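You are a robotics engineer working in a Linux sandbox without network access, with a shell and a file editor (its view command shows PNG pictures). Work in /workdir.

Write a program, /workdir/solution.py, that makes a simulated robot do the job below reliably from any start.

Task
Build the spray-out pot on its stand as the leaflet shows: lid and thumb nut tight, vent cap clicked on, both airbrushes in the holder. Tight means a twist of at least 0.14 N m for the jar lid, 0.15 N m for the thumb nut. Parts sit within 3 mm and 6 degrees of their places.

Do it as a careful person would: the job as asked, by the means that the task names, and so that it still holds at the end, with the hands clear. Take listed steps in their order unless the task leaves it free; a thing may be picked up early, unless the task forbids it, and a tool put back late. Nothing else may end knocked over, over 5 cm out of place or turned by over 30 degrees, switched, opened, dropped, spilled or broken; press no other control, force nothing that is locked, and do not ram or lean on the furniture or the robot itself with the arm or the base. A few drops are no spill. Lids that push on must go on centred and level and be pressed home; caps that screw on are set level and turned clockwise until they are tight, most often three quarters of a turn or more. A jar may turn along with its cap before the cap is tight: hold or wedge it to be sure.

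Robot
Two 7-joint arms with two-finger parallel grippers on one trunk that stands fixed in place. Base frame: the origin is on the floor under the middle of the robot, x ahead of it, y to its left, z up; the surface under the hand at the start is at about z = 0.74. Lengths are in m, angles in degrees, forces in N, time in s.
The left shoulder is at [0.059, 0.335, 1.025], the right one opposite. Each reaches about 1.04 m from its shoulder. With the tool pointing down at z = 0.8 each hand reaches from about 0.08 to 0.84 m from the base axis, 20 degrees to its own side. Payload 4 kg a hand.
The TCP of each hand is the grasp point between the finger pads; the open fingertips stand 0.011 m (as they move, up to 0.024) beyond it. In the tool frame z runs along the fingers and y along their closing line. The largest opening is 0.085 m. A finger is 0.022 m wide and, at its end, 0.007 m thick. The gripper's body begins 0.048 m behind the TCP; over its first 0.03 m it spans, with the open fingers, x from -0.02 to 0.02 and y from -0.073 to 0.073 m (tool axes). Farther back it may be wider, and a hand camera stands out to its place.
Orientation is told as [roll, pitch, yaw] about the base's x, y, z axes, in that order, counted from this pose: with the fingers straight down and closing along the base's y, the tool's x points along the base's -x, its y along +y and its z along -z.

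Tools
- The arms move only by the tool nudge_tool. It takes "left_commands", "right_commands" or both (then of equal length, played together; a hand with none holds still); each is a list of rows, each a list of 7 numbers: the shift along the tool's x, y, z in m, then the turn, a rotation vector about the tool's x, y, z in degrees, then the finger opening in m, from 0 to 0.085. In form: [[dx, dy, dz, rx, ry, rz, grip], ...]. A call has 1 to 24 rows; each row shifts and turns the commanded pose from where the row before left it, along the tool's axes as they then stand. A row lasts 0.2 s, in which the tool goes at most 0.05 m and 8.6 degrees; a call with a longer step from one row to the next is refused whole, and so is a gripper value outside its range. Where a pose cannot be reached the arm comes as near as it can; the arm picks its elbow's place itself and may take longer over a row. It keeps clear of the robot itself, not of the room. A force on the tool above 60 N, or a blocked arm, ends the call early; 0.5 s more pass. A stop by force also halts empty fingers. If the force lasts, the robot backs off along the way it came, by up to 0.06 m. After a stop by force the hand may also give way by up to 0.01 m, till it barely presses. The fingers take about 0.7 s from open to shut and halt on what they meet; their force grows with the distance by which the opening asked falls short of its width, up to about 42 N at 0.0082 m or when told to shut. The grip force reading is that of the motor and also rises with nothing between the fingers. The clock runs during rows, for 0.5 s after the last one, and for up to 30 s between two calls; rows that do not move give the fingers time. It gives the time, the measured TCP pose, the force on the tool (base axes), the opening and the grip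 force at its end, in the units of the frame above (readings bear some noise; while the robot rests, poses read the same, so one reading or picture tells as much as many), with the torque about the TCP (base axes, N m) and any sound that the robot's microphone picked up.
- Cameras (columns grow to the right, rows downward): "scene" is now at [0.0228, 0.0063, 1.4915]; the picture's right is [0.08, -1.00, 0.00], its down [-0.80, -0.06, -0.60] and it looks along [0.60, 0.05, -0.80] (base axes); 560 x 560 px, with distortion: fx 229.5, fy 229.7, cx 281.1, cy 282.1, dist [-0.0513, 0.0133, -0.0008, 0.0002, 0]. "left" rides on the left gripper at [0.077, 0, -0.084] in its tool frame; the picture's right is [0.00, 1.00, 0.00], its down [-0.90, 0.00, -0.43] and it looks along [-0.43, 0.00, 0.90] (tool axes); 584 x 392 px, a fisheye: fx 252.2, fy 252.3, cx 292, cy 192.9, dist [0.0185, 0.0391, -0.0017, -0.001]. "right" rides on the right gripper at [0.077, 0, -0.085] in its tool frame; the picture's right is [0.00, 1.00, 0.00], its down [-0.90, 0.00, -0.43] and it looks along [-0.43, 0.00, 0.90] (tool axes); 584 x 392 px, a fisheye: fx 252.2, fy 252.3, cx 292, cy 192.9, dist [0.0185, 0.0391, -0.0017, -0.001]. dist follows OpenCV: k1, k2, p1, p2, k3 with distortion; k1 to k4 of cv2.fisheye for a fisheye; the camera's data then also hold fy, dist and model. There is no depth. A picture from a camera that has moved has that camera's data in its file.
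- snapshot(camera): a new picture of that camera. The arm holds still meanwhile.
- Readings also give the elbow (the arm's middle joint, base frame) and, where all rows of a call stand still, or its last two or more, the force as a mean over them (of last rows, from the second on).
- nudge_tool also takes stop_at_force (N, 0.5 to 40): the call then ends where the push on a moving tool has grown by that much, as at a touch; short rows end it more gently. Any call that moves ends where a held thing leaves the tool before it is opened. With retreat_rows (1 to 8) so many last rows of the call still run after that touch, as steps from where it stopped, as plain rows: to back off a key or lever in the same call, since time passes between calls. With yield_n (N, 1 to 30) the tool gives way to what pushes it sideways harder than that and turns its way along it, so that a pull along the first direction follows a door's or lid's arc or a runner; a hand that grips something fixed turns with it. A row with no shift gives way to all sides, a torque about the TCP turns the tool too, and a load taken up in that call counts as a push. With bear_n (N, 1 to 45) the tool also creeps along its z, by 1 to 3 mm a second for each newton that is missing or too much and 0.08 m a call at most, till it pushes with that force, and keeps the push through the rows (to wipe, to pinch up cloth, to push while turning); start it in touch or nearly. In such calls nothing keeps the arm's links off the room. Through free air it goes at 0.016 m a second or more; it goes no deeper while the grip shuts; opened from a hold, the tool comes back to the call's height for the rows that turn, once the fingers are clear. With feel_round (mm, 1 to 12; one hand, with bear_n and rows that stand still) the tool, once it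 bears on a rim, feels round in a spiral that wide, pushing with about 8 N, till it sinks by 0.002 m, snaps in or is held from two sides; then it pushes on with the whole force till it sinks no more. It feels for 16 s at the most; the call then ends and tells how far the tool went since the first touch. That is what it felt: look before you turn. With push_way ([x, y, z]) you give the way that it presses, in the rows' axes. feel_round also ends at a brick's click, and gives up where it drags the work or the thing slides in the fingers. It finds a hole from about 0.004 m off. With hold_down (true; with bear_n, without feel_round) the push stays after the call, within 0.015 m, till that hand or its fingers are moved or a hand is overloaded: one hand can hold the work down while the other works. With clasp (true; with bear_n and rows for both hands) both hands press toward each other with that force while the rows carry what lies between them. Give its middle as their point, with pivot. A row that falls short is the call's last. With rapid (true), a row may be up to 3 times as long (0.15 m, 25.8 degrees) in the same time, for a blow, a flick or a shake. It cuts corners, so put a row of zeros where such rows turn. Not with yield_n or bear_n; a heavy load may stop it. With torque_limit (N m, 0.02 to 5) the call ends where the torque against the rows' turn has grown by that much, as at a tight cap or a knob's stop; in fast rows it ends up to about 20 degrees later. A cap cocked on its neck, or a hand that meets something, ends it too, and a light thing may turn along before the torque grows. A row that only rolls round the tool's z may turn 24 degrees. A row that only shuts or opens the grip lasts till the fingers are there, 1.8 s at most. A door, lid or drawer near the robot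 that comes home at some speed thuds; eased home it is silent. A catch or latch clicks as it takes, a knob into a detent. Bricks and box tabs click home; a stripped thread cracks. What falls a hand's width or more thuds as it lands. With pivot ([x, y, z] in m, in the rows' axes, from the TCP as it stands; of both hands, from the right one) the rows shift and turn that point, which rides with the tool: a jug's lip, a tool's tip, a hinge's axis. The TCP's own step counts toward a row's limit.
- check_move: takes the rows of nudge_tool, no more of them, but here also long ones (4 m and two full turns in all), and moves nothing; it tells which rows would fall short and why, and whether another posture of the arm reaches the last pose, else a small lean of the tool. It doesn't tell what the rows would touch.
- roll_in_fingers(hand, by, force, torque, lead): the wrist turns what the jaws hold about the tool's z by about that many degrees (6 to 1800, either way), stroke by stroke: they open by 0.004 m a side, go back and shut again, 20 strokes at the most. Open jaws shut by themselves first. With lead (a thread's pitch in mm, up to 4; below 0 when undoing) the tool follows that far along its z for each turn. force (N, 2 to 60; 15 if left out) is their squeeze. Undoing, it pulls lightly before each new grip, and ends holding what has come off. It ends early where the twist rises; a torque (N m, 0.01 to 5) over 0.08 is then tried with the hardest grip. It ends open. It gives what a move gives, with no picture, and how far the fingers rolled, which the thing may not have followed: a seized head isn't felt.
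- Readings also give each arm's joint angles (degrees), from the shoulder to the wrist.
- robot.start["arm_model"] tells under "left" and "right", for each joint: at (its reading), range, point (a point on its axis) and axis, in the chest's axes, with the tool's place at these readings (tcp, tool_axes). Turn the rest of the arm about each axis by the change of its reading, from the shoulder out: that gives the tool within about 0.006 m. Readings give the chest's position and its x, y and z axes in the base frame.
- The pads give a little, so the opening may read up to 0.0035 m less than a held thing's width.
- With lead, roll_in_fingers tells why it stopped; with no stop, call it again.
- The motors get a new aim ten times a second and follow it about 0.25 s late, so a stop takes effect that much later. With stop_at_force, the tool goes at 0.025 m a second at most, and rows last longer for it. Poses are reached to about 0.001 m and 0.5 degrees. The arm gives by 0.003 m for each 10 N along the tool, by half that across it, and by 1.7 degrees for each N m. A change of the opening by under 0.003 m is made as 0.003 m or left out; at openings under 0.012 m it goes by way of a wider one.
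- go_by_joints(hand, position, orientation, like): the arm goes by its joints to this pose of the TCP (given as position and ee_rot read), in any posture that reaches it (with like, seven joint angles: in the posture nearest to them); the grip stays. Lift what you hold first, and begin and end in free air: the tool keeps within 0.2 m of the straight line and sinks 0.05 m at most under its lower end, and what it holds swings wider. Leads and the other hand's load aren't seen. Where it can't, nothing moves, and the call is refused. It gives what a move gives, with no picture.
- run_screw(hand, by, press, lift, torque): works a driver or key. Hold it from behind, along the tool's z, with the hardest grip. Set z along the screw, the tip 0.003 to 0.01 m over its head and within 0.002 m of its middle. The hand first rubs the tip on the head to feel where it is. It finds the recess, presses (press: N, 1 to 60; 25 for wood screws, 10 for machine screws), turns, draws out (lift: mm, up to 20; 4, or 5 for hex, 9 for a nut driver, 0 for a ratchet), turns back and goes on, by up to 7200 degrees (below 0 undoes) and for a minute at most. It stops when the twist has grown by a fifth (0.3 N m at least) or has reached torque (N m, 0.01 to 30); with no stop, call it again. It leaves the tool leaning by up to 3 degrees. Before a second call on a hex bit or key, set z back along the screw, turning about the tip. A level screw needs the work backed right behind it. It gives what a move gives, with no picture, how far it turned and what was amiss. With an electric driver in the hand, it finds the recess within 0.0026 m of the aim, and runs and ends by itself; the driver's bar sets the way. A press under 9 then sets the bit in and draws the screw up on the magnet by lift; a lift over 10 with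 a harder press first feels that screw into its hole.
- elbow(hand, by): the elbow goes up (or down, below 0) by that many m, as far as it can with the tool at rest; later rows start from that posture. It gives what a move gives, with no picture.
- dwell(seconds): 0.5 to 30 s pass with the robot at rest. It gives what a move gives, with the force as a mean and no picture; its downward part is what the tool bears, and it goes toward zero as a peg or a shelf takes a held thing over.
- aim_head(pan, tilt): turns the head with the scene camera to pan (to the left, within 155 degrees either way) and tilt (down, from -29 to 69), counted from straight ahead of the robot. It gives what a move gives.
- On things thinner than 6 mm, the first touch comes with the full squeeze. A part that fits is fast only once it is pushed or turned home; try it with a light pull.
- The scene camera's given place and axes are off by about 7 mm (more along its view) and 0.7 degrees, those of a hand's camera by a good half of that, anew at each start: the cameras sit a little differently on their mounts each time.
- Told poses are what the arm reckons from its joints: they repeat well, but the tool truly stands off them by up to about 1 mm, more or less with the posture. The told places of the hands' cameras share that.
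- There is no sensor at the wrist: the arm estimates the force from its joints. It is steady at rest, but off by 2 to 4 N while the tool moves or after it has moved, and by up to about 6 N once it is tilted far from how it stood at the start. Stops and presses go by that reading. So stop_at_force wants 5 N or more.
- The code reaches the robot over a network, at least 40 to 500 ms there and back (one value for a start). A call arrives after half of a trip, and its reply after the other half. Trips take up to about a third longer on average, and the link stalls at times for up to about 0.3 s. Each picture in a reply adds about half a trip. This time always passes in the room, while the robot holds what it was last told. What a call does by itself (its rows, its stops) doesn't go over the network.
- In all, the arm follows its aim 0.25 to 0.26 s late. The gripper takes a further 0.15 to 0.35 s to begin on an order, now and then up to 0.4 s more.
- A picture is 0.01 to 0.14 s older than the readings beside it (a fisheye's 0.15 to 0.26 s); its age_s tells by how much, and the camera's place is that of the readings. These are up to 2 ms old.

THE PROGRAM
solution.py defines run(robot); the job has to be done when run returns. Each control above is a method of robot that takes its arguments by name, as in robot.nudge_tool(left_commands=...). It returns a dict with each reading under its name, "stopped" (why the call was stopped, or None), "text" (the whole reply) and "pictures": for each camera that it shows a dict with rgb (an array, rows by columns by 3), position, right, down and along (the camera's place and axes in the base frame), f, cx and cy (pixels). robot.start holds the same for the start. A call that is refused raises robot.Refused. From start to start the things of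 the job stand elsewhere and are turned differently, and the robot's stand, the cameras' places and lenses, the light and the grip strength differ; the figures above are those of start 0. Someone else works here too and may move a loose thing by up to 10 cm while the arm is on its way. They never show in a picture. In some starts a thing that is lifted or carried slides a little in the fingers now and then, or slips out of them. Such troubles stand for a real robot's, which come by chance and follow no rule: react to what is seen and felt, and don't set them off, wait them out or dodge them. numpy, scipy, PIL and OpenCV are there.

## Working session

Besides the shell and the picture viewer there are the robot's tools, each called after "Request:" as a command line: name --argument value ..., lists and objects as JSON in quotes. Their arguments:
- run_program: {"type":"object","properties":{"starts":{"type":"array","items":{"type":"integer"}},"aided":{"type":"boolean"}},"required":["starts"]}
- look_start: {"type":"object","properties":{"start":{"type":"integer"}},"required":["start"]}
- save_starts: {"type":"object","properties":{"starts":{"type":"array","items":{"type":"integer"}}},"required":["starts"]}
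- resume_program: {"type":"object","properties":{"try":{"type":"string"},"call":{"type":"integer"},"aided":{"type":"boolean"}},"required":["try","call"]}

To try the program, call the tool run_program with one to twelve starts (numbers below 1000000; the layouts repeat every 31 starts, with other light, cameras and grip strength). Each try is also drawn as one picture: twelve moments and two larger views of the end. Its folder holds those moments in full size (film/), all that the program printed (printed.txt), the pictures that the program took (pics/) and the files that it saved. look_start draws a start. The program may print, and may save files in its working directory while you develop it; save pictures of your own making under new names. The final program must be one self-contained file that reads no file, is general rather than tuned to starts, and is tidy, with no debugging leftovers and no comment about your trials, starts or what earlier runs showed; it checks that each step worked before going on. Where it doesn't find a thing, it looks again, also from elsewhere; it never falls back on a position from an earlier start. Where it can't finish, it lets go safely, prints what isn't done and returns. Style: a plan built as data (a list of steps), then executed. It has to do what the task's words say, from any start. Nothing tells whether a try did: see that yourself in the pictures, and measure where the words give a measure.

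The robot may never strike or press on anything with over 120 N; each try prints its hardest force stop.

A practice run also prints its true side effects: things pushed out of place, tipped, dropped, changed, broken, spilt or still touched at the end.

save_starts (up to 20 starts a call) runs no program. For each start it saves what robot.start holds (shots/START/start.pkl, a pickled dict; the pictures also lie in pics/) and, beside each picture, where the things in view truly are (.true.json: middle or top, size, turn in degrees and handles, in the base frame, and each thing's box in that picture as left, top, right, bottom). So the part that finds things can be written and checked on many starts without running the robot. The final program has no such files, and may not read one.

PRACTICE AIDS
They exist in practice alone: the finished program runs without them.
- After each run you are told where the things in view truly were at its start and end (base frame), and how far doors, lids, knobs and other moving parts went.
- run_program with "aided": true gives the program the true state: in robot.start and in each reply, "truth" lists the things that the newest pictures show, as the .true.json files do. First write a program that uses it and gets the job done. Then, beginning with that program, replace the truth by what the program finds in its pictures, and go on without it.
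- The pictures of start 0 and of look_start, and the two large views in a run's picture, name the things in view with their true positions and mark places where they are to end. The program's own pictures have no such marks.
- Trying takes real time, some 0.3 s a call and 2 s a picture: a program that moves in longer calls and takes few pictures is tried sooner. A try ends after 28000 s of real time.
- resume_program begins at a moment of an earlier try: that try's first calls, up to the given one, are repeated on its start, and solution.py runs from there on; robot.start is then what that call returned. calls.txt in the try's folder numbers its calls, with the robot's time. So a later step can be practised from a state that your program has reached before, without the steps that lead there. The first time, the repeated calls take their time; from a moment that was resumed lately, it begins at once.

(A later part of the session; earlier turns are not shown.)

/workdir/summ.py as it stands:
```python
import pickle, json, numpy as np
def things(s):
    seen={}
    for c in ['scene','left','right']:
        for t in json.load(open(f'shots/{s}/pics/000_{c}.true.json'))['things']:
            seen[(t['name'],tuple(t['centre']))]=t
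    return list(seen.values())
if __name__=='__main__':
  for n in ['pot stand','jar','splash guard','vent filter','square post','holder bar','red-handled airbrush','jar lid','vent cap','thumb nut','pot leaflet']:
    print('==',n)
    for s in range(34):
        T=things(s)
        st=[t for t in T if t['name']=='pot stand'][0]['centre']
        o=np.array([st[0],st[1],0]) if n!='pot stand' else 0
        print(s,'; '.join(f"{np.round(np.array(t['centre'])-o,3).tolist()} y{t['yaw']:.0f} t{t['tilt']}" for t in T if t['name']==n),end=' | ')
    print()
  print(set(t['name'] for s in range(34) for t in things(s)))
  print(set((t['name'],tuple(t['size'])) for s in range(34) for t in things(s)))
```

```bash
cd /workdir && sed -i "s/st=\[t for t in T if t\['name'\]=='pot stand'\]\[0\]\['centre'\]/st=([t['centre'] for t in T if t['name']=='pot stand']+[[0,0,0]])[0]/" summ.py && python3 summ.py
```

```text
== pot stand
0 [0.613, 0.0, 0.765] y-90 t0 | 1 [0.563, 0.05, 0.765] y-90 t0 | 2 [0.613, 0.05, 0.765] y-90 t0 | 3 [0.613, 0.05, 0.765] y-90 t0 | 4 [0.613, 0.05, 0.765] y-90 t0 | 5 [0.563, -0.1, 0.765] y-90 t0 | 6 [0.563, 0.1, 0.765] y-90 t0 | 7 [0.563, 0.1, 0.765] y-90 t0 | 8 [0.613, 0.0, 0.765] y-90 t0 | 9 [0.563, -0.1, 0.765] y-90 t0 | 10 [0.563, 0.05, 0.765] y-90 t0 | 11 [0.563, 0.0, 0.765] y-90 t0 | 12 [0.563, -0.1, 0.765] y-90 t0 | 13 [0.613, -0.05, 0.765] y-90 t0 | 14 [0.563, -0.05, 0.765] y-90 t0 | 15 [0.563, -0.05, 0.765] y-90 t0 | 16  | 17 [0.563, 0.05, 0.765] y-90 t0 | 18 [0.563, 0.05, 0.765] y-90 t0 | 19 [0.563, -0.05, 0.765] y-90 t0 | 20 [0.613, 0.0, 0.765] y-90 t0 | 21 [0.563, 0.05, 0.765] y-90 t0 | 22  | 23 [0.613, -0.1, 0.765] y-90 t0 | 24 [0.563, 0.0, 0.765] y-90 t0 | 25 [0.613, -0.05, 0.765] y-90 t0 | 26 [0.563, 0.05, 0.765] y-90 t0 | 27 [0.563, 0.0, 0.765]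 y-90 t0 | 28 [0.613, 0.0, 0.765] y-90 t0 | 29 [0.613, 0.0, 0.765] y-90 t0 | 30 [0.613, -0.05, 0.765] y-90 t0 | 31 [0.613, 0.0, 0.765] y-90 t0 | 32 [0.563, 0.05, 0.765] y-90 t0 | 33 [0.613, 0.05, 0.765] y-90 t0 | 
== jar
0 [0.024, 0.273, 0.78] y82 t0 | 1 [0.128, 0.257, 0.78] y-176 t0 | 2 [0.119, 0.267, 0.78] y-117 t0 | 3 [0.115, 0.306, 0.78] y-111 t0 | 4 [-0.056, 0.283, 0.78] y71 t0 | 5 [0.029, 0.211, 0.78] y-2 t0 | 6 [0.151, 0.273, 0.78] y-62 t0 | 7 [0.2, 0.28, 0.778] y152 t10 | 8 [0.037, 0.208, 0.78] y-78 t0 | 9 [0.151, 0.301, 0.78] y-120 t0 | 10 [-0.088, 0.269, 0.78] y-109 t0 | 11 [0.129, 0.286, 0.78] y128 t0 | 12 [0.139, 0.262, 0.78] y24 t0 | 13 [0.109, 0.292, 0.78] y7 t0 | 14 [0.143, 0.292, 0.78] y112 t0 | 15 [-0.038, 0.325, 0.778] y-82 t10 | 16 [0.764, 0.234, 0.78] y36 t0 | 17 [0.176, 0.266, 0.78] y80 t0 | 18 [0.171, 0.271, 0.78] y-126 t0 | 19 [0.138, 0.301, 0.78] y18 t0 | 20 [0.15, 0.291, 0.78] y-110 t0 | 21 [0.081, 0.298, 0.78] y20 t0 | 22 [0.794, 0.391, 0.78] y-92 t0 | 23 [0.135, 0.307, 0.78] y170 t0 | 24 [0.149, 0.249, 0.78] y-82 t0 | 25 [0.115, 0.255, 0.78] y-90 t0 | 26 [0.169, 0.236, 0.78] y-162 t0 | 27 [-0.015, 0.261, 0.78] y1 t0 | 28 [0.127, 0.294, 0.78] y8 t0 | 29 [0.161, 0.27, 0.78] y-34 t0 | 30 [0.054, 0.276, 0.78] y21 t0 | 31 [0.024, 0.273, 0.78] y82 t0 | 32 [0.128, 0.257, 0.78] y-176 t0 | 33 [0.119, 0.267, 0.78] y-117 t0 | 
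== splash guard
0 [0.221, 0.265, 0.759] y-85 t71 | 1 [0.029, 0.305, 0.765] y-172 t0 | 2 [0.032, 0.285, 0.765] y22 t0 | 3 [-0.059, 0.276, 0.765] y165 t0 | 4 [0.132, 0.227, 0.765] y66 t0 | 5 [0.021, 0.348, 0.759] y-143 t71 | 6 [0.036, 0.301, 0.765] y83 t0 | 7 [-0.074, 0.301, 0.765] y-38 t0 | 8 [0.033, 0.29, 0.765] y167 t0 | 9 [-0.061, 0.342, 0.759] y-131 t71 | 10 [0.031, 0.345, 0.759] y139 t71 | 11 [-0.088, 0.344, 0.759] y178 t71 | 12 [-0.029, 0.271, 0.765] y89 t0 | 13 [-0.069, 0.169, 0.765] y-41 t0 | 14 [-0.134, 0.205, 0.759] y-95 t71 | 15 [-0.124, 0.101, 0.759] y-90 t71 | 16 [0.489, 0.125, 0.759] y-128 t71 | 17 [-0.018, 0.258, 0.765] y154 t0 | 18 [0.024, 0.346, 0.759] y-179 t71 | 19 [-0.129, 0.276, 0.759] y-86 t71 | 20 [0.003, 0.235, 0.765] y56 t0 | 21 [-0.023, 0.162, 0.765] y-112 t0 | 22 [0.611, 0.387, 0.765] y103 t0 | 23 [-0.04, 0.323, 0.762] y-81 t15 | 24 [-0.125, 0.067, 0.759] y-102 t71 | 25 [0.03, 0.26, 0.765] y-90 t0 | 26 [-0.049, 0.155, 0.765] y106 t0 | 27 [-0.122, 0.072, 0.759] y-60 t71 | 28 [-0.025, 0.294, 0.765] y-47 t0 | 29 [0.032, 0.294, 0.765] y-19 t0 | 30 [-0.089, 0.236, 0.765] y-23 t0 | 31 [0.221, 0.265, 0.759] y-85 t71 | 32 [0.029, 0.305, 0.765] y-172 t0 | 33 [0.032, 0.285, 0.765] y22 t0 | 
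== vent filter
0 [-0.101, 0.254, 0.752] y-117 t28 | 1 [-0.091, 0.032, 0.754] y76 t0 | 2 [-0.079, 0.215, 0.754] y-50 t0 | 3 [-0.084, -0.009, 0.754] y85 t0 | 4 [-0.09, -0.047, 0.754] y89 t0 | 5 [-0.077, 0.28, 0.754] y102 t0 | 6 [-0.028, 0.146, 0.754] y174 t0 | 7 [-0.101, -0.046, 0.752] y114 t30 | 8 [0.126, 0.319, 0.751] y-170 t22 | 9 [0.014, 0.17, 0.754] y-109 t0 | 10 [0.178, 0.262, 0.754] y-173 t0 | 11 [0.029, 0.289, 0.754] y-159 t0 | 12 [0.025, 0.182, 0.754] y-112 t0 | 13 [-0.101, 0.062, 0.752] y38 t28 | 14 [0.118, 0.231, 0.754] y16 t0 | 15 [0.043, 0.317, 0.752] y160 t28 | 16 [0.558, 0.292, 0.754] y-2 t0 | 17 [0.029, 0.172, 0.754] y71 t0 | 18 [0.068, 0.252, 0.754] y-73 t0 | 19 [-0.032, 0.147, 0.754] y-76 t0 | 20 [-0.034, 0.319, 0.751] y162 t21 | 21 [0.192, 0.263, 0.751] y139 t26 | 22 [0.522, 0.17, 0.754] y-121 t0 | 23 [0.036, 0.26, 0.754] y97 t0 | 24 [-0.073, 0.026, 0.754] y160 t0 | 25 [-0.08, 0.167, 0.754] y-136 t0 | 26 [-0.081, -0.007, 0.754] y44 t0 | 27 [0.068, 0.319, 0.751] y-28 t22 | 28 [-0.102, 0.067, 0.752] y8 t26 | 29 [-0.094, 0.1, 0.754] y51 t0 | 30 [-0.08, 0.126, 0.754] y76 t0 | 31 [-0.101, 0.254, 0.752] y-117 t28 | 32 [-0.091, 0.032, 0.754] y76 t0 | 33 [-0.079, 0.215, 0.754] y-50 t0 | 
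== square post
0 [0.145, -0.25, 0.8] y-90 t0 | 1 [0.145, -0.25, 0.8] y-90 t0 | 2 [0.145, -0.25, 0.8] y-90 t0 | 3 [0.145, -0.25, 0.8] y-90 t0 | 4 [0.145, -0.25, 0.8] y-90 t0 | 5 [0.145, -0.25, 0.8] y-90 t0 | 6 [0.145, -0.25, 0.8] y-90 t0 | 7 [0.145, -0.25, 0.8] y-90 t0 | 8 [0.145, -0.25, 0.8] y-90 t0 | 9 [0.145, -0.25, 0.8] y-90 t0 | 10 [0.145, -0.25, 0.8] y-90 t0 | 11 [0.145, -0.25, 0.8] y-90 t0 | 12 [0.145, -0.25, 0.8] y-90 t0 | 13 [0.145, -0.25, 0.8] y-90 t0 | 14 [0.145, -0.25, 0.8] y-90 t0 | 15 [0.145, -0.25, 0.8] y-90 t0 | 16 [0.758, -0.25, 0.8] y-90 t0 | 17 [0.145, -0.25, 0.8] y-90 t0 | 18 [0.145, -0.25, 0.8] y-90 t0 | 19 [0.145, -0.25, 0.8] y-90 t0 | 20 [0.145, -0.25, 0.8] y-90 t0 | 21 [0.145, -0.25, 0.8] y-90 t0 | 22 [0.758, -0.15, 0.8] y-90 t0 | 23 [0.145, -0.25, 0.8] y-90 t0 | 24 [0.145, -0.25, 0.8] y-90 t0 | 25 [0.145, -0.25, 0.8] y-90 t0 | 26 [0.145, -0.25, 0.8] y-90 t0 | 27 [0.145, -0.25, 0.8] y-90 t0 | 28 [0.145, -0.25, 0.8] y-90 t0 | 29 [0.145, -0.25, 0.8] y-90 t0 | 30 [0.145, -0.25, 0.8] y-90 t0 | 31 [0.145, -0.25, 0.8] y-90 t0 | 32 [0.145, -0.25, 0.8] y-90 t0 | 33 [0.145, -0.25, 0.8] y-90 t0 | 
== holder bar
0 [0.09, 0.063, 0.754] y-84 t0 | 1 [0.165, 0.026, 0.754] y127 t0 | 2 [0.112, -0.127, 0.754] y-177 t0 | 3 [0.115, 0.03, 0.754] y-90 t0 | 4 [0.078, -0.211, 0.754] y-45 t0 | 5 [0.173, -0.089, 0.754] y-107 t0 | 6 [0.052, 0.2, 0.754] y69 t0 | 7 [0.154, -0.122, 0.754] y70 t0 | 8 [0.16, -0.069, 0.754] y98 t0 | 9 [0.146, -0.003, 0.754] y-118 t0 | 10 [0.083, -0.087, 0.754] y-98 t0 | 11 [0.19, 0.021, 0.752] y-91 t24 | 12 [0.105, 0.145, 0.754] y-70 t0 | 13 [0.092, -0.103, 0.754] y-94 t0 | 14 [0.102, 0.043, 0.754] y-67 t0 | 15 [0.097, 0.034, 0.754] y-104 t0 | 16 [0.754, -0.167, 0.754] y-114 t0 | 17 [0.093, 0.018, 0.754] y111 t0 | 18 [0.153, -0.175, 0.754] y-14 t0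 | 19 [0.144, 0.001, 0.754] y131 t0 | 20 [0.119, 0.081, 0.754] y82 t0 | 21 [0.152, 0.002, 0.754] y42 t0 | 22 [0.753, 0.192, 0.754] y176 t0 | 23 [0.125, -0.049, 0.754] y-149 t0 | 24 [0.102, 0.001, 0.754] y-62 t0 | 25 [0.124, 0.064, 0.754] y-134 t0 | 26 [0.163, 0.13, 0.754] y108 t0 | 27 [0.121, -0.129, 0.754] y36 t0 | 28 [0.081, 0.034, 0.754] y92 t0 | 29 [0.083, 0.099, 0.754] y-105 t0 | 30 [0.169, 0.127, 0.754] y96 t0 | 31 [0.09, 0.063, 0.754] y-84 t0 | 32 [0.165, 0.026, 0.754] y127 t0 | 33 [0.112, -0.127, 0.754] y-177 t0 | 
== red-handled airbrush
0 [0.003, -0.174, 0.78] y-90 t6; [0.003, -0.244, 0.78] y-90 t6 | 1 [0.003, -0.175, 0.78] y-90 t6; [0.014, -0.328, 0.75] y75 t81 | 2 [0.003, -0.175, 0.78] y-90 t6; [-0.1, -0.256, 0.751] y-12 t79 | 3 [0.003, -0.174, 0.78] y-90 t6; [-0.128, -0.176, 0.749] y-22 t82 | 4 [-0.156, -0.025, 0.747] y129 t85; [-0.1, -0.295, 0.751] y38 t96 | 5 [-0.115, -0.138, 0.75] y-41 t81; [0.003, -0.244, 0.78] y-90 t6 | 6 [0.003, -0.174, 0.78] y-90 t6; [-0.006, -0.331, 0.749] y77 t82 | 7 [-0.111, -0.202, 0.751] y39 t95; [-0.021, -0.343, 0.75] y35 t81 | 8 [-0.117, -0.16, 0.75] y-93 t81; [-0.019, -0.324, 0.751] y114 t96 | 9 [-0.099, -0.19, 0.751] y23 t96; [-0.033, -0.326, 0.751] y123 t95 | 10 [0.003, -0.175, 0.78] y-90 t6; [-0.116, -0.127, 0.75] y-40 t81 | 11 [0.01, -0.345, 0.749] y56 t82; [0.003, -0.245, 0.78] y-90 t6 | 12 [-0.11, -0.256, 0.751] y12 t95; [0.013, -0.327, 0.751] y-46 t89 | 13 [-0.057, -0.336, 0.75] y55 t81; [-0.122, -0.127, 0.749] y48 t91 | 14 [0.003, -0.175, 0.78] y-90 t6; [0.003, -0.245, 0.78] y-90 t6 | 15 [0.003, -0.174, 0.78] y-90 t6; [-0.129, -0.166, 0.749] y38 t90 | 16 [0.616, -0.174, 0.78] y-90 t6; [0.468, -0.155, 0.747] y119 t85 | 17 [-0.141, -0.134, 0.747] y126 t85; [-0.055, -0.297, 0.753] y63 t86 | 18 [-0.023, -0.29, 0.753] y52 t85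; [-0.115, -0.111, 0.75] y-37 t81 | 19 [-0.121, -0.129, 0.749] y39 t91; [-0.049, -0.341, 0.749] y143 t91 | 20 [0.003, -0.174, 0.78] y-90 t6; [0.022, -0.333, 0.749] y139 t92 | 21 [0.003, -0.175, 0.78] y-90 t6; [-0.037, -0.322, 0.751] y50 t80 | 22 [0.533, -0.22, 0.751] y52 t97; [0.616, -0.144, 0.78] y-90 t6 | 23 [-0.108, -0.156, 0.751] y32 t96; [0.007, -0.329, 0.75] y73 t81 | 24 [0.003, -0.174, 0.78] y-90 t6; [-0.116, -0.235, 0.75] y-17 t82 | 25 [-0.003, -0.317, 0.752] y131 t93; [0.003, -0.244, 0.78] y-90 t6 | 26 [0.029, -0.329, 0.751] y-90 t89; [0.003, -0.245, 0.78] y-90 t6 | 27 [-0.11, -0.196, 0.75] y-77 t80; [0.005, -0.317, 0.751] y59 t79 | 28 [0.003, -0.175, 0.78] y-90 t6; [0.005, -0.373, 0.747] y9 t85 | 29 [0.003, -0.174, 0.78] y-90 t6; [0.003, -0.244, 0.78] y-90 t6 | 30 [0.003, -0.175, 0.78] y-90 t6; [0.005, -0.357, 0.747] y-168 t85 | 31 [0.003, -0.174, 0.78] y-90 t6; [0.003, -0.244, 0.78] y-90 t6 | 32 [0.003, -0.174, 0.78] y-90 t6; [0.015, -0.328, 0.75] y75 t81 | 33 [0.003, -0.174, 0.78] y-90 t6; [-0.1, -0.256, 0.751] y-12 t79 | 
== jar lid
0 [-0.017, 0.175, 0.763] y-90 t0 | 1 [-0.105, 0.212, 0.762] y-86 t10 | 2 [-0.105, 0.143, 0.762] y138 t9 | 3 [-0.082, 0.171, 0.763] y-116 t0 | 4 [-0.086, 0.17, 0.763] y88 t0 | 5 [-0.058, 0.168, 0.763] y50 t0 | 6 [-0.106, 0.03, 0.762] y5 t9 | 7 [0.02, 0.301, 0.763] y92 t0 | 8 [-0.043, 0.187, 0.763] y-4 t0 | 9 [-0.085, 0.161, 0.763] y106 t0 | 10 [-0.054, 0.169, 0.763] y24 t0 | 11 [-0.094, 0.209, 0.763] y-59 t0 | 12 [-0.093, 0.152, 0.763] y-97 t0 | 13 [-0.099, 0.28, 0.763] y70 t11 | 14 [0.006, 0.172, 0.763] y-101 t0 | 15 [-0.082, 0.226, 0.763] y74 t0 | 16 [0.596, 0.175, 0.763] y-90 t0 | 17 [-0.067, 0.177, 0.763] y-89 t0 | 18 [0.009, 0.177, 0.763] y165 t0 | 19 [0.03, 0.27, 0.763] y156 t0 | 20 [-0.106, 0.136, 0.762] y97 t9 | 21 [-0.061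, 0.249, 0.763] y40 t0 | 22 [0.558, 0.301, 0.763] y-105 t0 | 23 [-0.088, 0.172, 0.763] y119 t0 | 24 [-0.069, 0.193, 0.763] y38 t0 | 25 [-0.017, 0.175, 0.763] y-90 t0 | 26 [-0.041, 0.244, 0.763] y171 t0 | 27 [-0.062, 0.173, 0.763] y-23 t0 | 28 [-0.076, 0.202, 0.763] y-131 t0 | 29 [-0.054, 0.189, 0.763] y-167 t0 | 30 [-0.005, 0.166, 0.763] y-104 t0 | 31 [-0.017, 0.175, 0.763] y-90 t0 | 32 [-0.105, 0.212, 0.762] y-86 t10 | 33 [-0.105, 0.143, 0.762] y138 t9 | 
== vent cap
0 [0.171, -0.071, 0.756] y-28 t0 | 1 [0.115, 0.17, 0.756] y-94 t0 | 2 [0.163, 0.175, 0.756] y109 t0 | 3 [0.083, 0.137, 0.756] y-111 t0 | 4 [0.144, 0.12, 0.756] y-163 t0 | 5 [0.124, 0.094, 0.756] y-169 t0 | 6 [0.138, 0.19, 0.756] y176 t0 | 7 [0.128, 0.182, 0.756] y60 t0 | 8 [0.113, 0.147, 0.756] y116 t0 | 9 [0.142, 0.105, 0.756] y-87 t0 | 10 [0.107, 0.1, 0.756] y-80 t0 | 11 [0.056, 0.152, 0.756] y-40 t0 | 12 [0.176, 0.04, 0.756] y-160 t0 | 13 [0.065, 0.178, 0.756] y56 t0 | 14 [0.129, 0.174, 0.756] y170 t0 | 15 [0.169, 0.128, 0.756] y18 t0 | 16 [0.674, 0.167, 0.756] y52 t0 | 17 [0.173, -0.101, 0.756] y-70 t0 | 18 [0.146, 0.131, 0.756] y59 t0 | 19 [0.12, -0.109, 0.756] y89 t0 | 20 [0.177, -0.004, 0.756] y122 t0 | 21 [0.133, 0.158, 0.756] y153 t0 | 22 [0.674, 0.29, 0.756] y59 t0 | 23 [0.093, 0.1, 0.756] y-35 t0 | 24 [0.129, 0.156, 0.756] y8 t0 | 25 [0.104, 0.146, 0.756] y-17 t0 | 26 [0.054, 0.177, 0.756] y-144 t0 | 27 [0.119, 0.179, 0.756] y-176 t0 | 28 [0.12, 0.204, 0.756] y51 t0 | 29 [0.179, -0.001, 0.756] y17 t0 | 30 [0.107, 0.175, 0.756] y-63 t0 | 31 [0.171, -0.071, 0.756] y-28 t0 | 32 [0.115, 0.17, 0.756] y-94 t0 | 33 [0.163, 0.175, 0.756] y109 t0 | 
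== thumb nut
0 [0.149, 0.187, 0.753] y17 t0 | 1 [0.161, -0.152, 0.753] y169 t0 | 2 [0.085, 0.116, 0.753] y18 t0 | 3 [0.155, -0.047, 0.753] y9 t0 | 4 [0.055, 0.151, 0.753] y-157 t0 | 5 [0.155, 0.015, 0.753] y-41 t0 | 6 [0.19, -0.103, 0.752] y-46 t24 | 7 [0.116, -0.21, 0.753] y113 t0 | 8 [0.098, 0.014, 0.753] y75 t0 | 9 [0.139, 0.158, 0.753] y-78 t0 | 10 [0.193, -0.121, 0.751] y-89 t19 | 11 [0.165, 0.119, 0.753] y-160 t0 | 12 [0.178, -0.129, 0.753] y-79 t0 | 13 [0.119, -0.203, 0.753] y-72 t0 | 14 [0.163, -0.212, 0.753] y171 t0 | 15 [0.162, -0.051, 0.753] y-171 t0 | 16 [0.77, -0.045, 0.753] y112 t0 | 17 [0.074, -0.119, 0.753] y-179 t0 | 18 [0.091, -0.068, 0.753] y-8 t0 | 19 [0.14, -0.213, 0.753] y172 t0 | 20 [0.136, 0.207, 0.753] y-122 t0 | 21 [0.135, -0.176, 0.753] y93 t0 | 22 [0.709, 0.041, 0.753] y-49 t0 | 23 [0.103, -0.186, 0.753] y-142 t0 | 24 [0.182, -0.043, 0.753] y-98 t0 | 25 [0.18, -0.078, 0.753] y-9 t0 | 26 [0.134, -0.051, 0.753] y110 t0 | 27 [0.147, 0.121, 0.753] y157 t0 | 28 [0.154, -0.09, 0.753] y41 t0 | 29 [0.162, 0.102, 0.753] y73 t0 | 30 [0.178, -0.16, 0.753] y54 t0 | 31 [0.149, 0.187, 0.753] y17 t0 | 32 [0.161, -0.152, 0.753] y169 t0 | 33 [0.085, 0.116, 0.753] y18 t0 | 
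== pot leaflet
0  | 1  | 2  | 3  | 4  | 5 [0.317, -0.013, 0.873] y-88 t0 | 6  | 7 [0.309, -0.051, 0.873] y-89 t0 | 8  | 9  | 10 [0.315, 0.0, 0.873] y-90 t0 | 11  | 12  | 13  | 14  | 15 [0.312, -0.017, 0.873] y-90 t0 | 16  | 17 [0.319, 0.004, 0.873] y-91 t0 | 18  | 19 [0.316, 0.108, 0.873] y-89 t0 | 20  | 21  | 22  | 23  | 24 [0.315, 0.007, 0.873] y-91 t0 | 25  | 26 [0.315, 0.0, 0.873] y-90 t0 | 27  | 28  | 29  | 30  | 31  | 32  | 33  | 
{'splash guard', 'holder bar', 'thumb nut', 'square post', 'red-handled airbrush', 'caddy', 'polish tin', 'fixative', 'vent cap', 'jar', 'folded white t-shirt', 'thinner', 'vent filter', 'jar lid', 'pad box', 'pot leaflet', 'lacquer bottle', 'ink', 'pot stand', 'pot board'}
{('polish tin', (0.052, 0.052, 0.026)), ('vent filter', (0.022, 0.021, 0.016)), ('red-handled airbrush', (0.024, 0.144, 0.066)), ('fixative', (0.03, 0.029, 0.074)), ('pot stand', (0.22, 0.09, 0.038)), ('vent cap', (0.036, 0.036, 0.02)), ('lacquer bottle', (0.03, 0.029, 0.074)), ('jar', (0.055, 0.055, 0.068)), ('pot board', (0.62, 0.28, 0.022)), ('holder bar', (0.103, 0.023, 0.016)), ('folded white t-shirt', (0.189, 0.229, 0.021)), ('thinner', (0.03, 0.029, 0.074)), ('pot leaflet', (0.42, 0.193, 0.265)), ('caddy', (0.16, 0.075, 0.035)), ('square post', (0.014, 0.014, 0.108)), ('splash guard', (0.049, 0.049, 0.038)), ('pad box', (0.07, 0.042, 0.028)), ('thumb nut', (0.026, 0.026, 0.015)), ('jar lid', (0.058, 0.063, 0.035)), ('ink', (0.03, 0.029, 0.074))}
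```

```bash
mkdir -p /workdir/dev && cd /workdir/dev && cat > lib0.py <<'E'
import math, pickle
import numpy as np, cv2
from scipy.spatial.transform import Rotation as Rot
R0=np.diag([-1.,1.,-1.])
def rpy(r=0,p=0,y=0): return Rot.from_euler('xyz',[r,p,y],degrees=True).as_matrix()@R0
class Bot:
    def __init__(s,robot):
        s.r=robot; s.last=robot.start
        s.p={h:np.array(robot.start[h+'_position']) for h in('left','right')}
        s.R={h:rpy(*robot.start[h+'_ee_rot']) for h in('left','right')}
        s.g={h:min(.085,robot.start[h+'_opening']) for h in('left','right')}
        s.shots=[]
    def meas(s,h): return np.array(s.last[h+'_position']),rpy(*s.last[h+'_ee_rot'])
    def rows(s,h,p,R,g,step=.045,turn=8.):
        p0,Ra=s.p[h],s.R[h]
        rv=Rot.from_matrix(Ra.T@R).as_rotvec(degrees=True)
        n=max(1,math.ceil(np.linalg.norm(p-p0)/step),math.ceil(np.linalg.norm(rv)/turn))
        out=[];dR=Rot.from_rotvec(rv/n,degrees=True).as_matrix()
        for i in range(n):
            out.append([*map(float,Ra.T@(p-p0)/n),*map(float,rv/n),float(g)]);Ra=Ra@dR
        return out
    def move(s,h,p=None,R=None,g=None,step=.045,turn=8.,**kw):
        p=s.p[h] if p is None else np.array(p,float);R=s.R[h] if R is None else R;g=s.g[h] if g is None else g
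        rows=s.rows(h,p,R,g,step,turn)
        for i in range(0,len(rows),24):
            s.last=s.r.nudge_tool(**{h+'_commands':rows[i:i+24]},**kw)
            if s.last['stopped']: break
        s.p[h],s.R[h],s.g[h]=p,R,g
        mp,mR=s.meas(h)
        e=np.degrees(Rot.from_matrix(mR@R.T).magnitude())
        print(h,'t',s.last['time'],'to',np.round(p,4),'err mm',np.round((mp-p)*1000,1),'deg',round(e,2),'F',s.last[h+'_wrist_force'],'op',s.last[h+'_opening'],s.last['stopped'],list(s.last.get('pictures',{})))
        if s.last['stopped'] or np.linalg.norm(mp-p)>.004 or e>2: s.p[h],s.R[h]=mp,mR
        return s.last
    def snap(s,c):
        r=s.r.snapshot(camera=c); s.shots.append((c,r)); return r
    def save(s): pickle.dump(s.shots,open('shots.pkl','wb'))
CAM=np.array([.077,0,-.0845]);AL=np.array([-.433,0,.9014])
def viewpose(target,R,dist): return np.array(target)-R@(CAM+AL*dist)
E
cat > e1.py <<'E'
def run(robot):
    b=Bot(robot)
    r=b.move('right',[.55,-.05,1.02],rpy(0,-35,0))
    print(r['text']); print(r.keys())
    b.snap('right')
    for y in(.10,-.01,-.12):
        for z,x in((1.02,.80),(.92,.75)):
            b.move('right',[x,y,z-.03],rpy(0,-40,0)) if y<.05 else b.move('left',[x,y,z-.03],rpy(0,-40,0))
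            r=b.snap('right' if y<.05 else 'left')
        if y>.05: b.move('left',[.5,.3,1.05],rpy())
    print(r['text'])
    b.save()
E
cat lib0.py e1.py > ../solution.py
```

```text
(no output)
```

Request:
run_program --starts '[0]' --aided true

```text
start 0: the program ran to its end; ended at 14 s after 15 calls; force stops 0; side effects: none; picture: runs/003_start0/film.png
truly, at the start (base frame, m): jar middle [0.637, 0.273, 0.78], turned 82.0 degrees; splash guard middle [0.834, 0.265, 0.759], turned -85.0 degrees; vent filter middle [0.512, 0.254, 0.752], turned -117.0 degrees; square post middle [0.758, -0.25, 0.8], turned -90.0 degrees; holder bar middle [0.703, 0.063, 0.754], turned -84.0 degrees; red-handled airbrush middle [0.616, -0.174, 0.78], turned -90.0 degrees; red-handled airbrush middle [0.616, -0.244, 0.78], turned -90.0 degrees; jar lid middle [0.596, 0.175, 0.763], turned -90.0 degrees; vent cap middle [0.784, -0.071, 0.756], turned -28.0 degrees; thumb nut middle [0.762, 0.187, 0.753], turned 17.0 degrees; pot stand middle [0.613, 0.0, 0.765], turned -90.0 degrees; pot board middle [0.658, 0.0, 0.751], turned -90.0 degrees; pad box middle [0.573, 0.505, 0.754], turned -2.0 degrees; ink middle [0.538, -0.495, 0.777], turned -90.0 degrees; polish tin middle [0.563, 0.585, 0.753], turned -90.0 degrees
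truly, at the end (base frame, m): jar middle [0.637, 0.273, 0.78], turned 82.0 degrees; splash guard middle [0.834, 0.265, 0.759], turned -85.0 degrees; vent filter middle [0.512, 0.254, 0.752], turned -117.0 degrees; square post middle [0.758, -0.25, 0.8], turned -90.0 degrees; holder bar middle [0.703, 0.063, 0.754], turned -84.0 degrees; red-handled airbrush middle [0.616, -0.174, 0.78], turned -90.0 degrees; red-handled airbrush middle [0.616, -0.244, 0.78], turned -90.0 degrees; jar lid middle [0.596, 0.175, 0.763], turned -90.0 degrees; vent cap middle [0.784, -0.071, 0.756], turned -28.0 degrees; thumb nut middle [0.762, 0.187, 0.753], turned 17.0 degrees; pot board middle [0.658, 0.0, 0.751], turned -90.0 degrees; pot leaflet middle [0.928, 0.0, 0.873], turned -90.0 degrees; pot stand middle [0.613, 0.0, 0.765], turned -90.0 degrees; pad box middle [0.573, 0.505, 0.754], turned -2.0 degrees; polish tin middle [0.563, 0.585, 0.753], turned -90.0 degrees; ink middle [0.538, -0.495, 0.777], turned -90.0 degrees
right t 1.6 to [ 0.55 -0.05  1.02] err mm [ 0.2 -1.   0.1] deg 0.14 F [-0.3, -0.7, -2.5] op 0.0853 None []
time: 1.6
left_position: [0.489, 0.2376, 1.0132]
left_ee_rot: [0.0, 0.0, 0.1]
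left_wrist_force: [-0.2, 0.5, 0.2]
left_torque: [-0.07, -0.01, -0.01]
left_opening: 0.0853
left_grip_force: 0.1
left_joint angles: [-15.5, 24.7, -40.9, 87.8, 16.5, 73.8, 152.5]
left_elbow: [0.224, 0.3829, 1.4089]
right_position: [0.5502, -0.051, 1.0201]
right_ee_rot: [-0.1, -34.9, 0.0]
right_wrist_force: [-0.3, -0.7, -2.5]
right_torque: [-0.01, -0.59, 0.04]
right_opening: 0.0853
right_grip_force: 0.0
right_joint angles: [22.6, 22.1, -26.3, 97.4, 49.1, 46.8, 105.1]
right_elbow: [0.206, -0.276, 1.416]
right joints allow a turn about the tool's z of: [360.0, -80.0]
chest position: [0.0, 0.0001, 1.0247]
chest axes: [[1.0, 0.0, 0.0], [0.0, 1.0, 0.0], [0.0, 0.0, 1.0]]
head pan, tilt: [4.5, 53.0]
dict_keys(['stopped', 'text', 'time', 'left_position', 'left_ee_rot', 'left_wrist_force', 'left_torque', 'left_opening', 'left_grip_force', 'left_joint angles', 'left_elbow', 'right_position', 'right_ee_rot', 'right_wrist_force', 'right_torque', 'right_opening', 'right_grip_force', 'right_joint angles', 'right_elbow', "right joints allow a turn about the tool's z of", 'chest position', 'chest axes', 'head pan, tilt', 'truth', 'pictures'])
left t 3.9 to [0.8  0.1  0.99] err mm [ 0.8 -1.1  0.5] deg 0.19 F [-0.7, 1.6, 0.5] op 0.0853 None []
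left t 5.2 to [0.75 0.1  0.89] err mm [ 0.  -0.1  0.3] deg 0.25 F [-1.3, 1.0, 0.3] op 0.0853 None []
left t 7.6 to [0.5  0.3  1.05] err mm [ 0.2 -0.2 -0.5] deg 0.49 F [0.0, 0.5, 0.0] op 0.0853 None []
right t 9.4 to [ 0.8  -0.01  0.99] err mm [-0.3 -0.1  0. ] deg 0.39 F [-0.5, 0.1, -2.6] op 0.0853 None []
right t 10.8 to [ 0.75 -0.01  0.89] err mm [-0.7 -0.2  0.1] deg 0.34 F [1.1, -2.8, -1.0] op 0.0853 None []
right t 12.9 to [ 0.8  -0.12  0.99] err mm [ 0.  -0.6  0.7] deg 0.17 F [-0.5, 0.4, -1.4] op 0.0853 None []
right t 14.2 to [ 0.75 -0.12  0.89] err mm [-0.8 -0.1 -0.4] deg 0.2 F [-0.7, 1.4, -2.1] op 0.0853 None []
taken
```

```bash
cd /workdir && find runs | head -60; cat runs/003_start0/calls.txt | cut -c1-200
```

```text
runs
runs/003_start0
runs/003_start0/film
runs/003_start0/film/04_5s.png
runs/003_start0/film/05_5s.png
runs/003_start0/film/03_5s.png
runs/003_start0/film/01_0s.png
runs/003_start0/film/09_11s.png
runs/003_start0/film/02_5s.png
runs/003_start0/film/08_11s.png
runs/003_start0/film/00_0s.png
runs/003_start0/film/07_11s.png
runs/003_start0/film/06_11s.png
runs/003_start0/film/11_14s.png
runs/003_start0/film/10_14s.png
runs/003_start0/calls.txt
runs/003_start0/solution.py
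runs/003_start0/printed.txt
runs/003_start0/shots.pkl
runs/003_start0/pics
runs/003_start0/pics/007_left.json
runs/003_start0/pics/015_right.json
runs/003_start0/pics/000_scene.png
runs/003_start0/pics/010_right.json
runs/003_start0/pics/000_left.json
runs/003_start0/pics/015_right.png
runs/003_start0/pics/000_left.png
runs/003_start0/pics/000_scene.json
runs/003_start0/pics/013_right.json
runs/003_start0/pics/004_left.json
runs/003_start0/pics/004_left.png
runs/003_start0/pics/000_right.png
runs/003_start0/pics/002_right.png
runs/003_start0/pics/002_right.json
runs/003_start0/pics/007_left.png
runs/003_start0/pics/017_right.json
runs/003_start0/pics/013_right.png
runs/003_start0/pics/010_right.png
runs/003_start0/pics/000_right.json
runs/003_start0/pics/017_right.png
runs/003_start0/film.png
1 1.6 s nudge_tool
2 1.7 s snapshot
3 3.9 s nudge_tool
4 4.0 s snapshot
5 5.2 s nudge_tool
6 5.3 s snapshot
7 7.6 s nudge_tool
8 9.4 s nudge_tool
9 9.4 s snapshot
10 10.8 s nudge_tool
11 10.9 s snapshot
12 12.9 s nudge_tool
13 13.0 s snapshot
14 14.2 s nudge_tool
15 14.3 s snapshot
```

View /workdir/runs/003_start0/film.png

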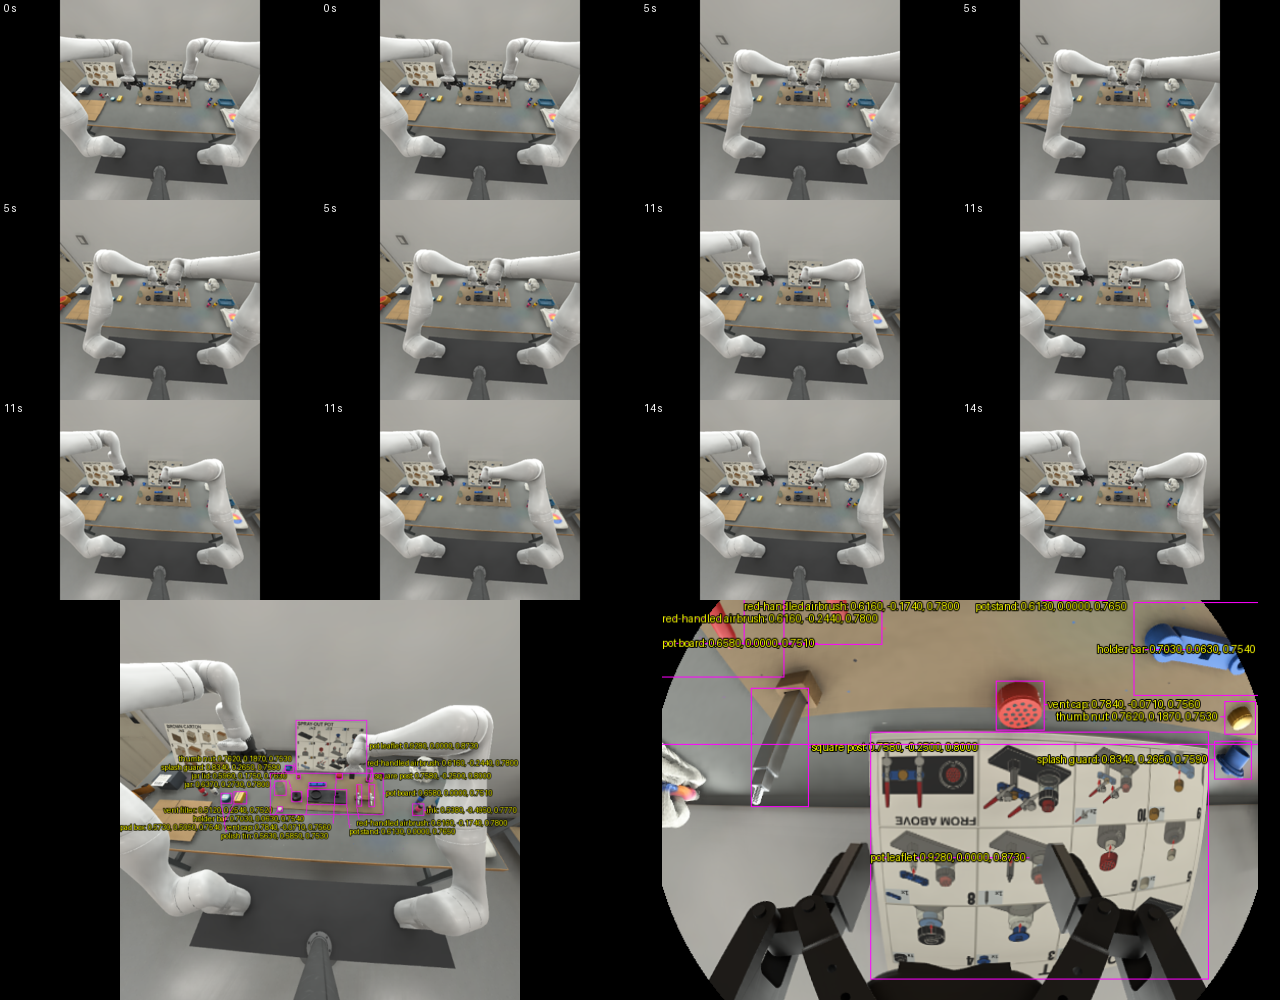

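```bash
cd /workdir/dev && cat > cam.py <<'E'
import numpy as np, cv2, pickle, json
def project(c,P):
    P=np.asarray(P,float); d=P-np.asarray(c['position'])
    x,y,z=d@np.asarray(c['right']),d@np.asarray(c['down']),d@np.asarray(c['along'])
    k=c['dist']
    if c['model']=='fisheye':
        r=np.hypot(x,y)+1e-12; t=np.arctan2(r,z); t2=t*t
        td=t*(1+t2*(k[0]+t2*(k[1]+t2*(k[2]+t2*k[3])))); u,v=x/r*td,y/r*td
    else:
        a,b=x/z,y/z; r2=a*a+b*b; s=1+r2*(k[0]+r2*(k[1]+r2*k[4]))
        u=a*s+2*k[2]*a*b+k[3]*(r2+2*a*a); v=b*s+k[2]*(r2+2*b*b)+2*k[3]*a*b
    return np.stack([c['cx']+c['f']*u,c['cy']+c['fy']*v],-1)
def ray(c,uv):
    uv=np.asarray(uv,float); a=(uv[...,0]-c['cx'])/c['f']; b=(uv[...,1]-c['cy'])/c['fy']; k=c['dist']
    td=np.hypot(a,b)+1e-12; t=td.copy()
    for _ in range(12):
        t2=t*t; t=t-(t*(1+t2*(k[0]+t2*(k[1]+t2*(k[2]+t2*k[3]))))-td)/(1+t2*(3*k[0]+t2*(5*k[1]+t2*(7*k[2]+9*t2*k[3]))))
    s=np.sin(t)/td
    return (a*s)[...,None]*c['right']+(b*s)[...,None]*c['down']+np.cos(t)[...,None]*c['along']
def plane(c,o,ex,ey,w,h,res,interp=cv2.INTER_CUBIC):
    xs=(np.arange(int(w/res))-int(w/res)/2)*res; ys=(np.arange(int(h/res))-int(h/res)/2)*res
    P=np.array(o)+xs[None,:,None]*np.array(ex)+ys[:,None,None]*np.array(ey)
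    uv=project(c,P).astype(np.float32)
    return cv2.remap(c['rgb'],uv[...,0],uv[...,1],interp)
def lookat(c,T,w,h=None,n=600,up=(0,0,1)):
    "virtual pinhole view centred on T, w metres wide at T"
    h=h or w; a=np.array(T)-c['position']; a/=np.linalg.norm(a)
    up=np.array(up,float)
    if abs(a@up)>.97: up=np.array([1.,0,0])
    ex=np.cross(a,up); ex/=np.linalg.norm(ex); ey=np.cross(a,ex)
    return plane(c,T,ex,ey,w,h,w/n)
def shots(run): return [(c,r) for c,r in pickle.load(open(f'/workdir/runs/{run}/shots.pkl','rb'))]
def pics(run): return [r['pictures'][c] for c,r in shots(run)]
def save(n,im): cv2.imwrite('/workdir/pics/'+n,np.ascontiguousarray(im[...,::-1]) if im.ndim==3 else im)
def grid(ims,cols):
    h=max(i.shape[0] for i in ims); w=max(i.shape[1] for i in ims); rows=-(-len(ims)//cols)
    G=np.zeros((rows*h,cols*w,3),np.uint8)
    for k,i in enumerate(ims): G[k//cols*h:k//cols*h+i.shape[0],k%cols*w:k%cols*w+i.shape[1]]=i
    return G
E
python3 -c "
from cam import *
P=pics('003_start0')
ey=-np.array([np.cos(np.radians(62)),0,np.sin(np.radians(62))])
save('leaf.png',grid([plane(p,[.903,0,.873],[0,-1,0],ey,.46,.33,.0007) for p in P[1:]],2))
"
```

```text
(no output)
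```

View /workdir/pics/leaf.png

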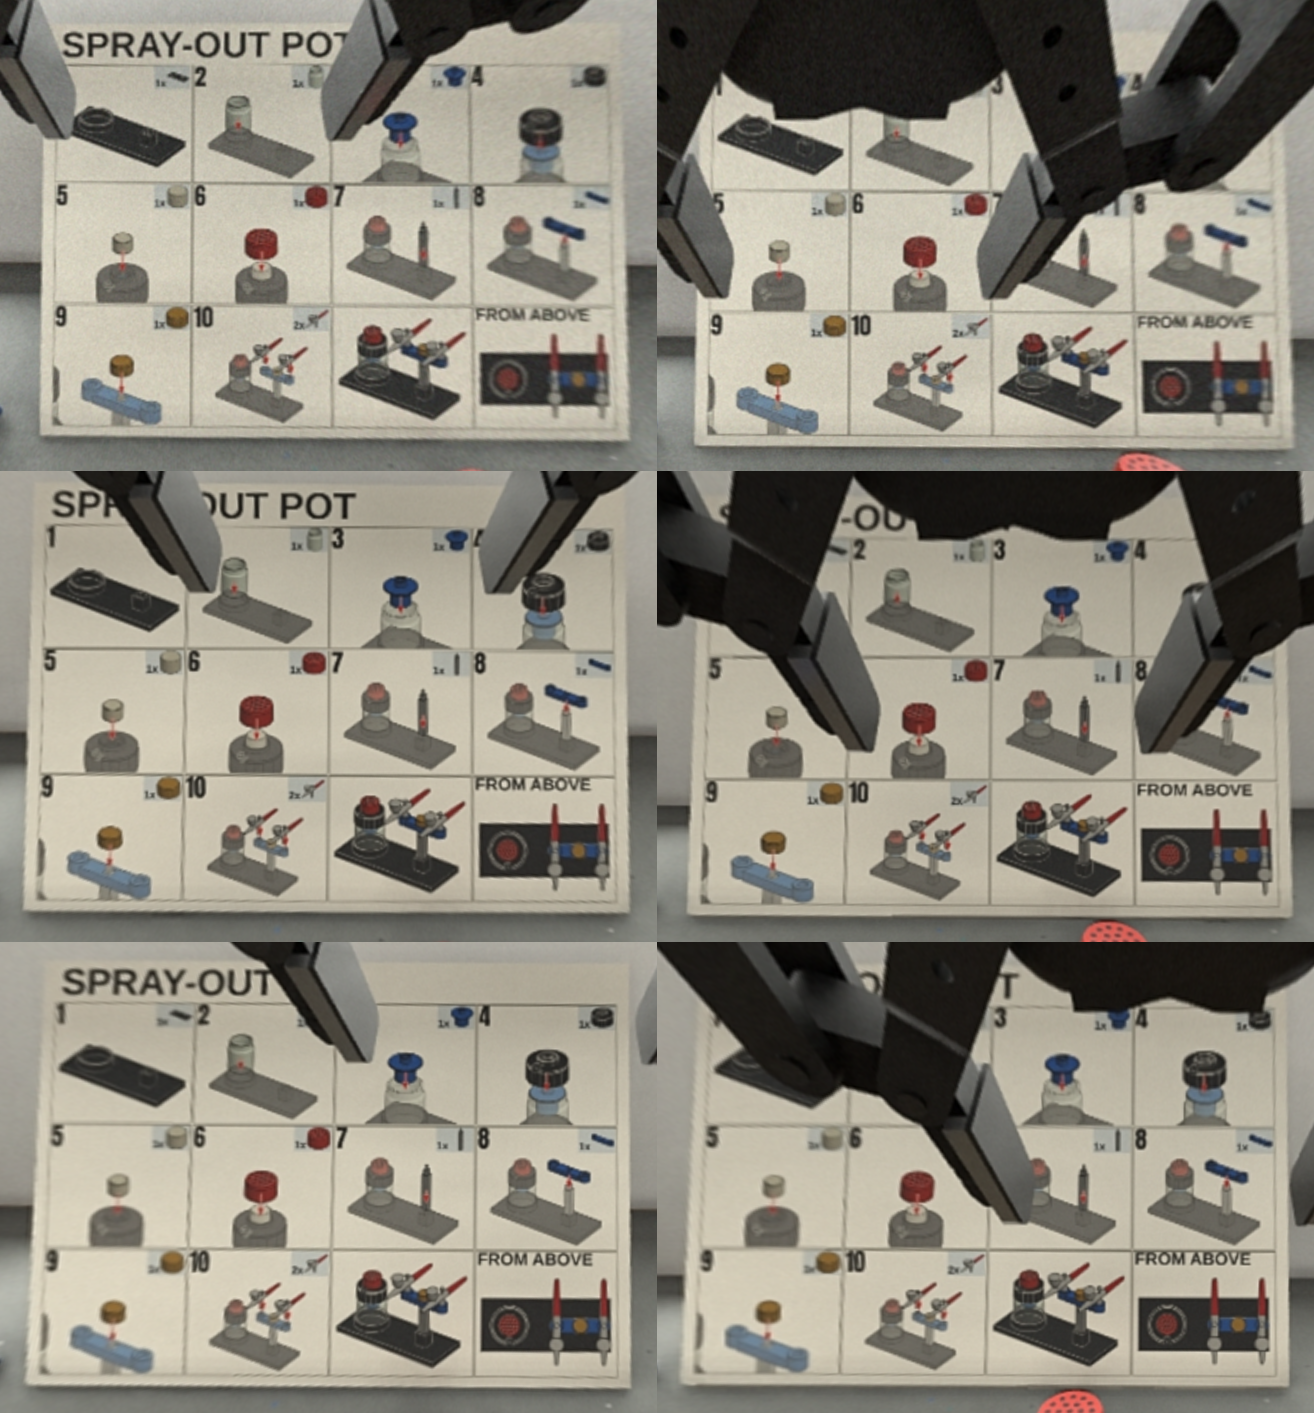

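```bash
cd /workdir/dev && cat > e2.py <<'E'
def run(robot):
    b=Bot(robot)
    T=robot.start['truth']
    print(type(T), T if not isinstance(T,list) else T[:2])
    if isinstance(T,dict): T=T.get('things',T)
    def get(n): return [np.array(t['centre']) for t in T if t['name']==n]
    st=get('pot stand')[0]
    b.move('right',[.45,-.4,1.05])
    def tour(h,c,top):
        for (p,y) in((0,0),(-35,0),(-30,-70),(-30,70),(25,0)):
            R=rpy(0,p,y); d=.14
            q=viewpose(c,R,d)
            while q[2]<max(top+.035,.80): d+=.005; q=viewpose(c,R,d)
            b.move(h,b.p[h]+[0,0,max(0,.92-b.p[h][2])])
            b.move(h,[q[0],q[1],.92],R); b.move(h,q); b.move(h); b.snap(h)
    for n in('jar','splash guard','vent filter','jar lid','thumb nut','holder bar'):
        c=get(n)[0]; 
        if n=='splash guard' and c[0]>.82: continue
        tour('left',c,.815 if n in('jar','jar lid') else .785)
    tour('left',st+[0,.06,0],.785)
    b.move('left',b.p['left']+[0,0,.1]);b.move('left',[.45,.4,1.05],rpy())
    tour('right',st+[0,-.05,0],.785)
    for n in('square post','vent cap','red-handled airbrush'):
        c=get(n)[0]; tour('right',c,.86 if n=='square post' else .81)
    b.move('right',b.p['right']+[0,0,.1])
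    for y in(-.15,-.05,.05,.15):
        for z,x in((.80,.865),(.87,.90),(.94,.935)):
            R=rpy(0,-45,0)
            b.move('right',viewpose([x,y,z+.02],R,.15),R);b.move('right');b.snap('right')
    b.save()
E
cat lib0.py e2.py > ../solution.py
```

```text
(no output)
```

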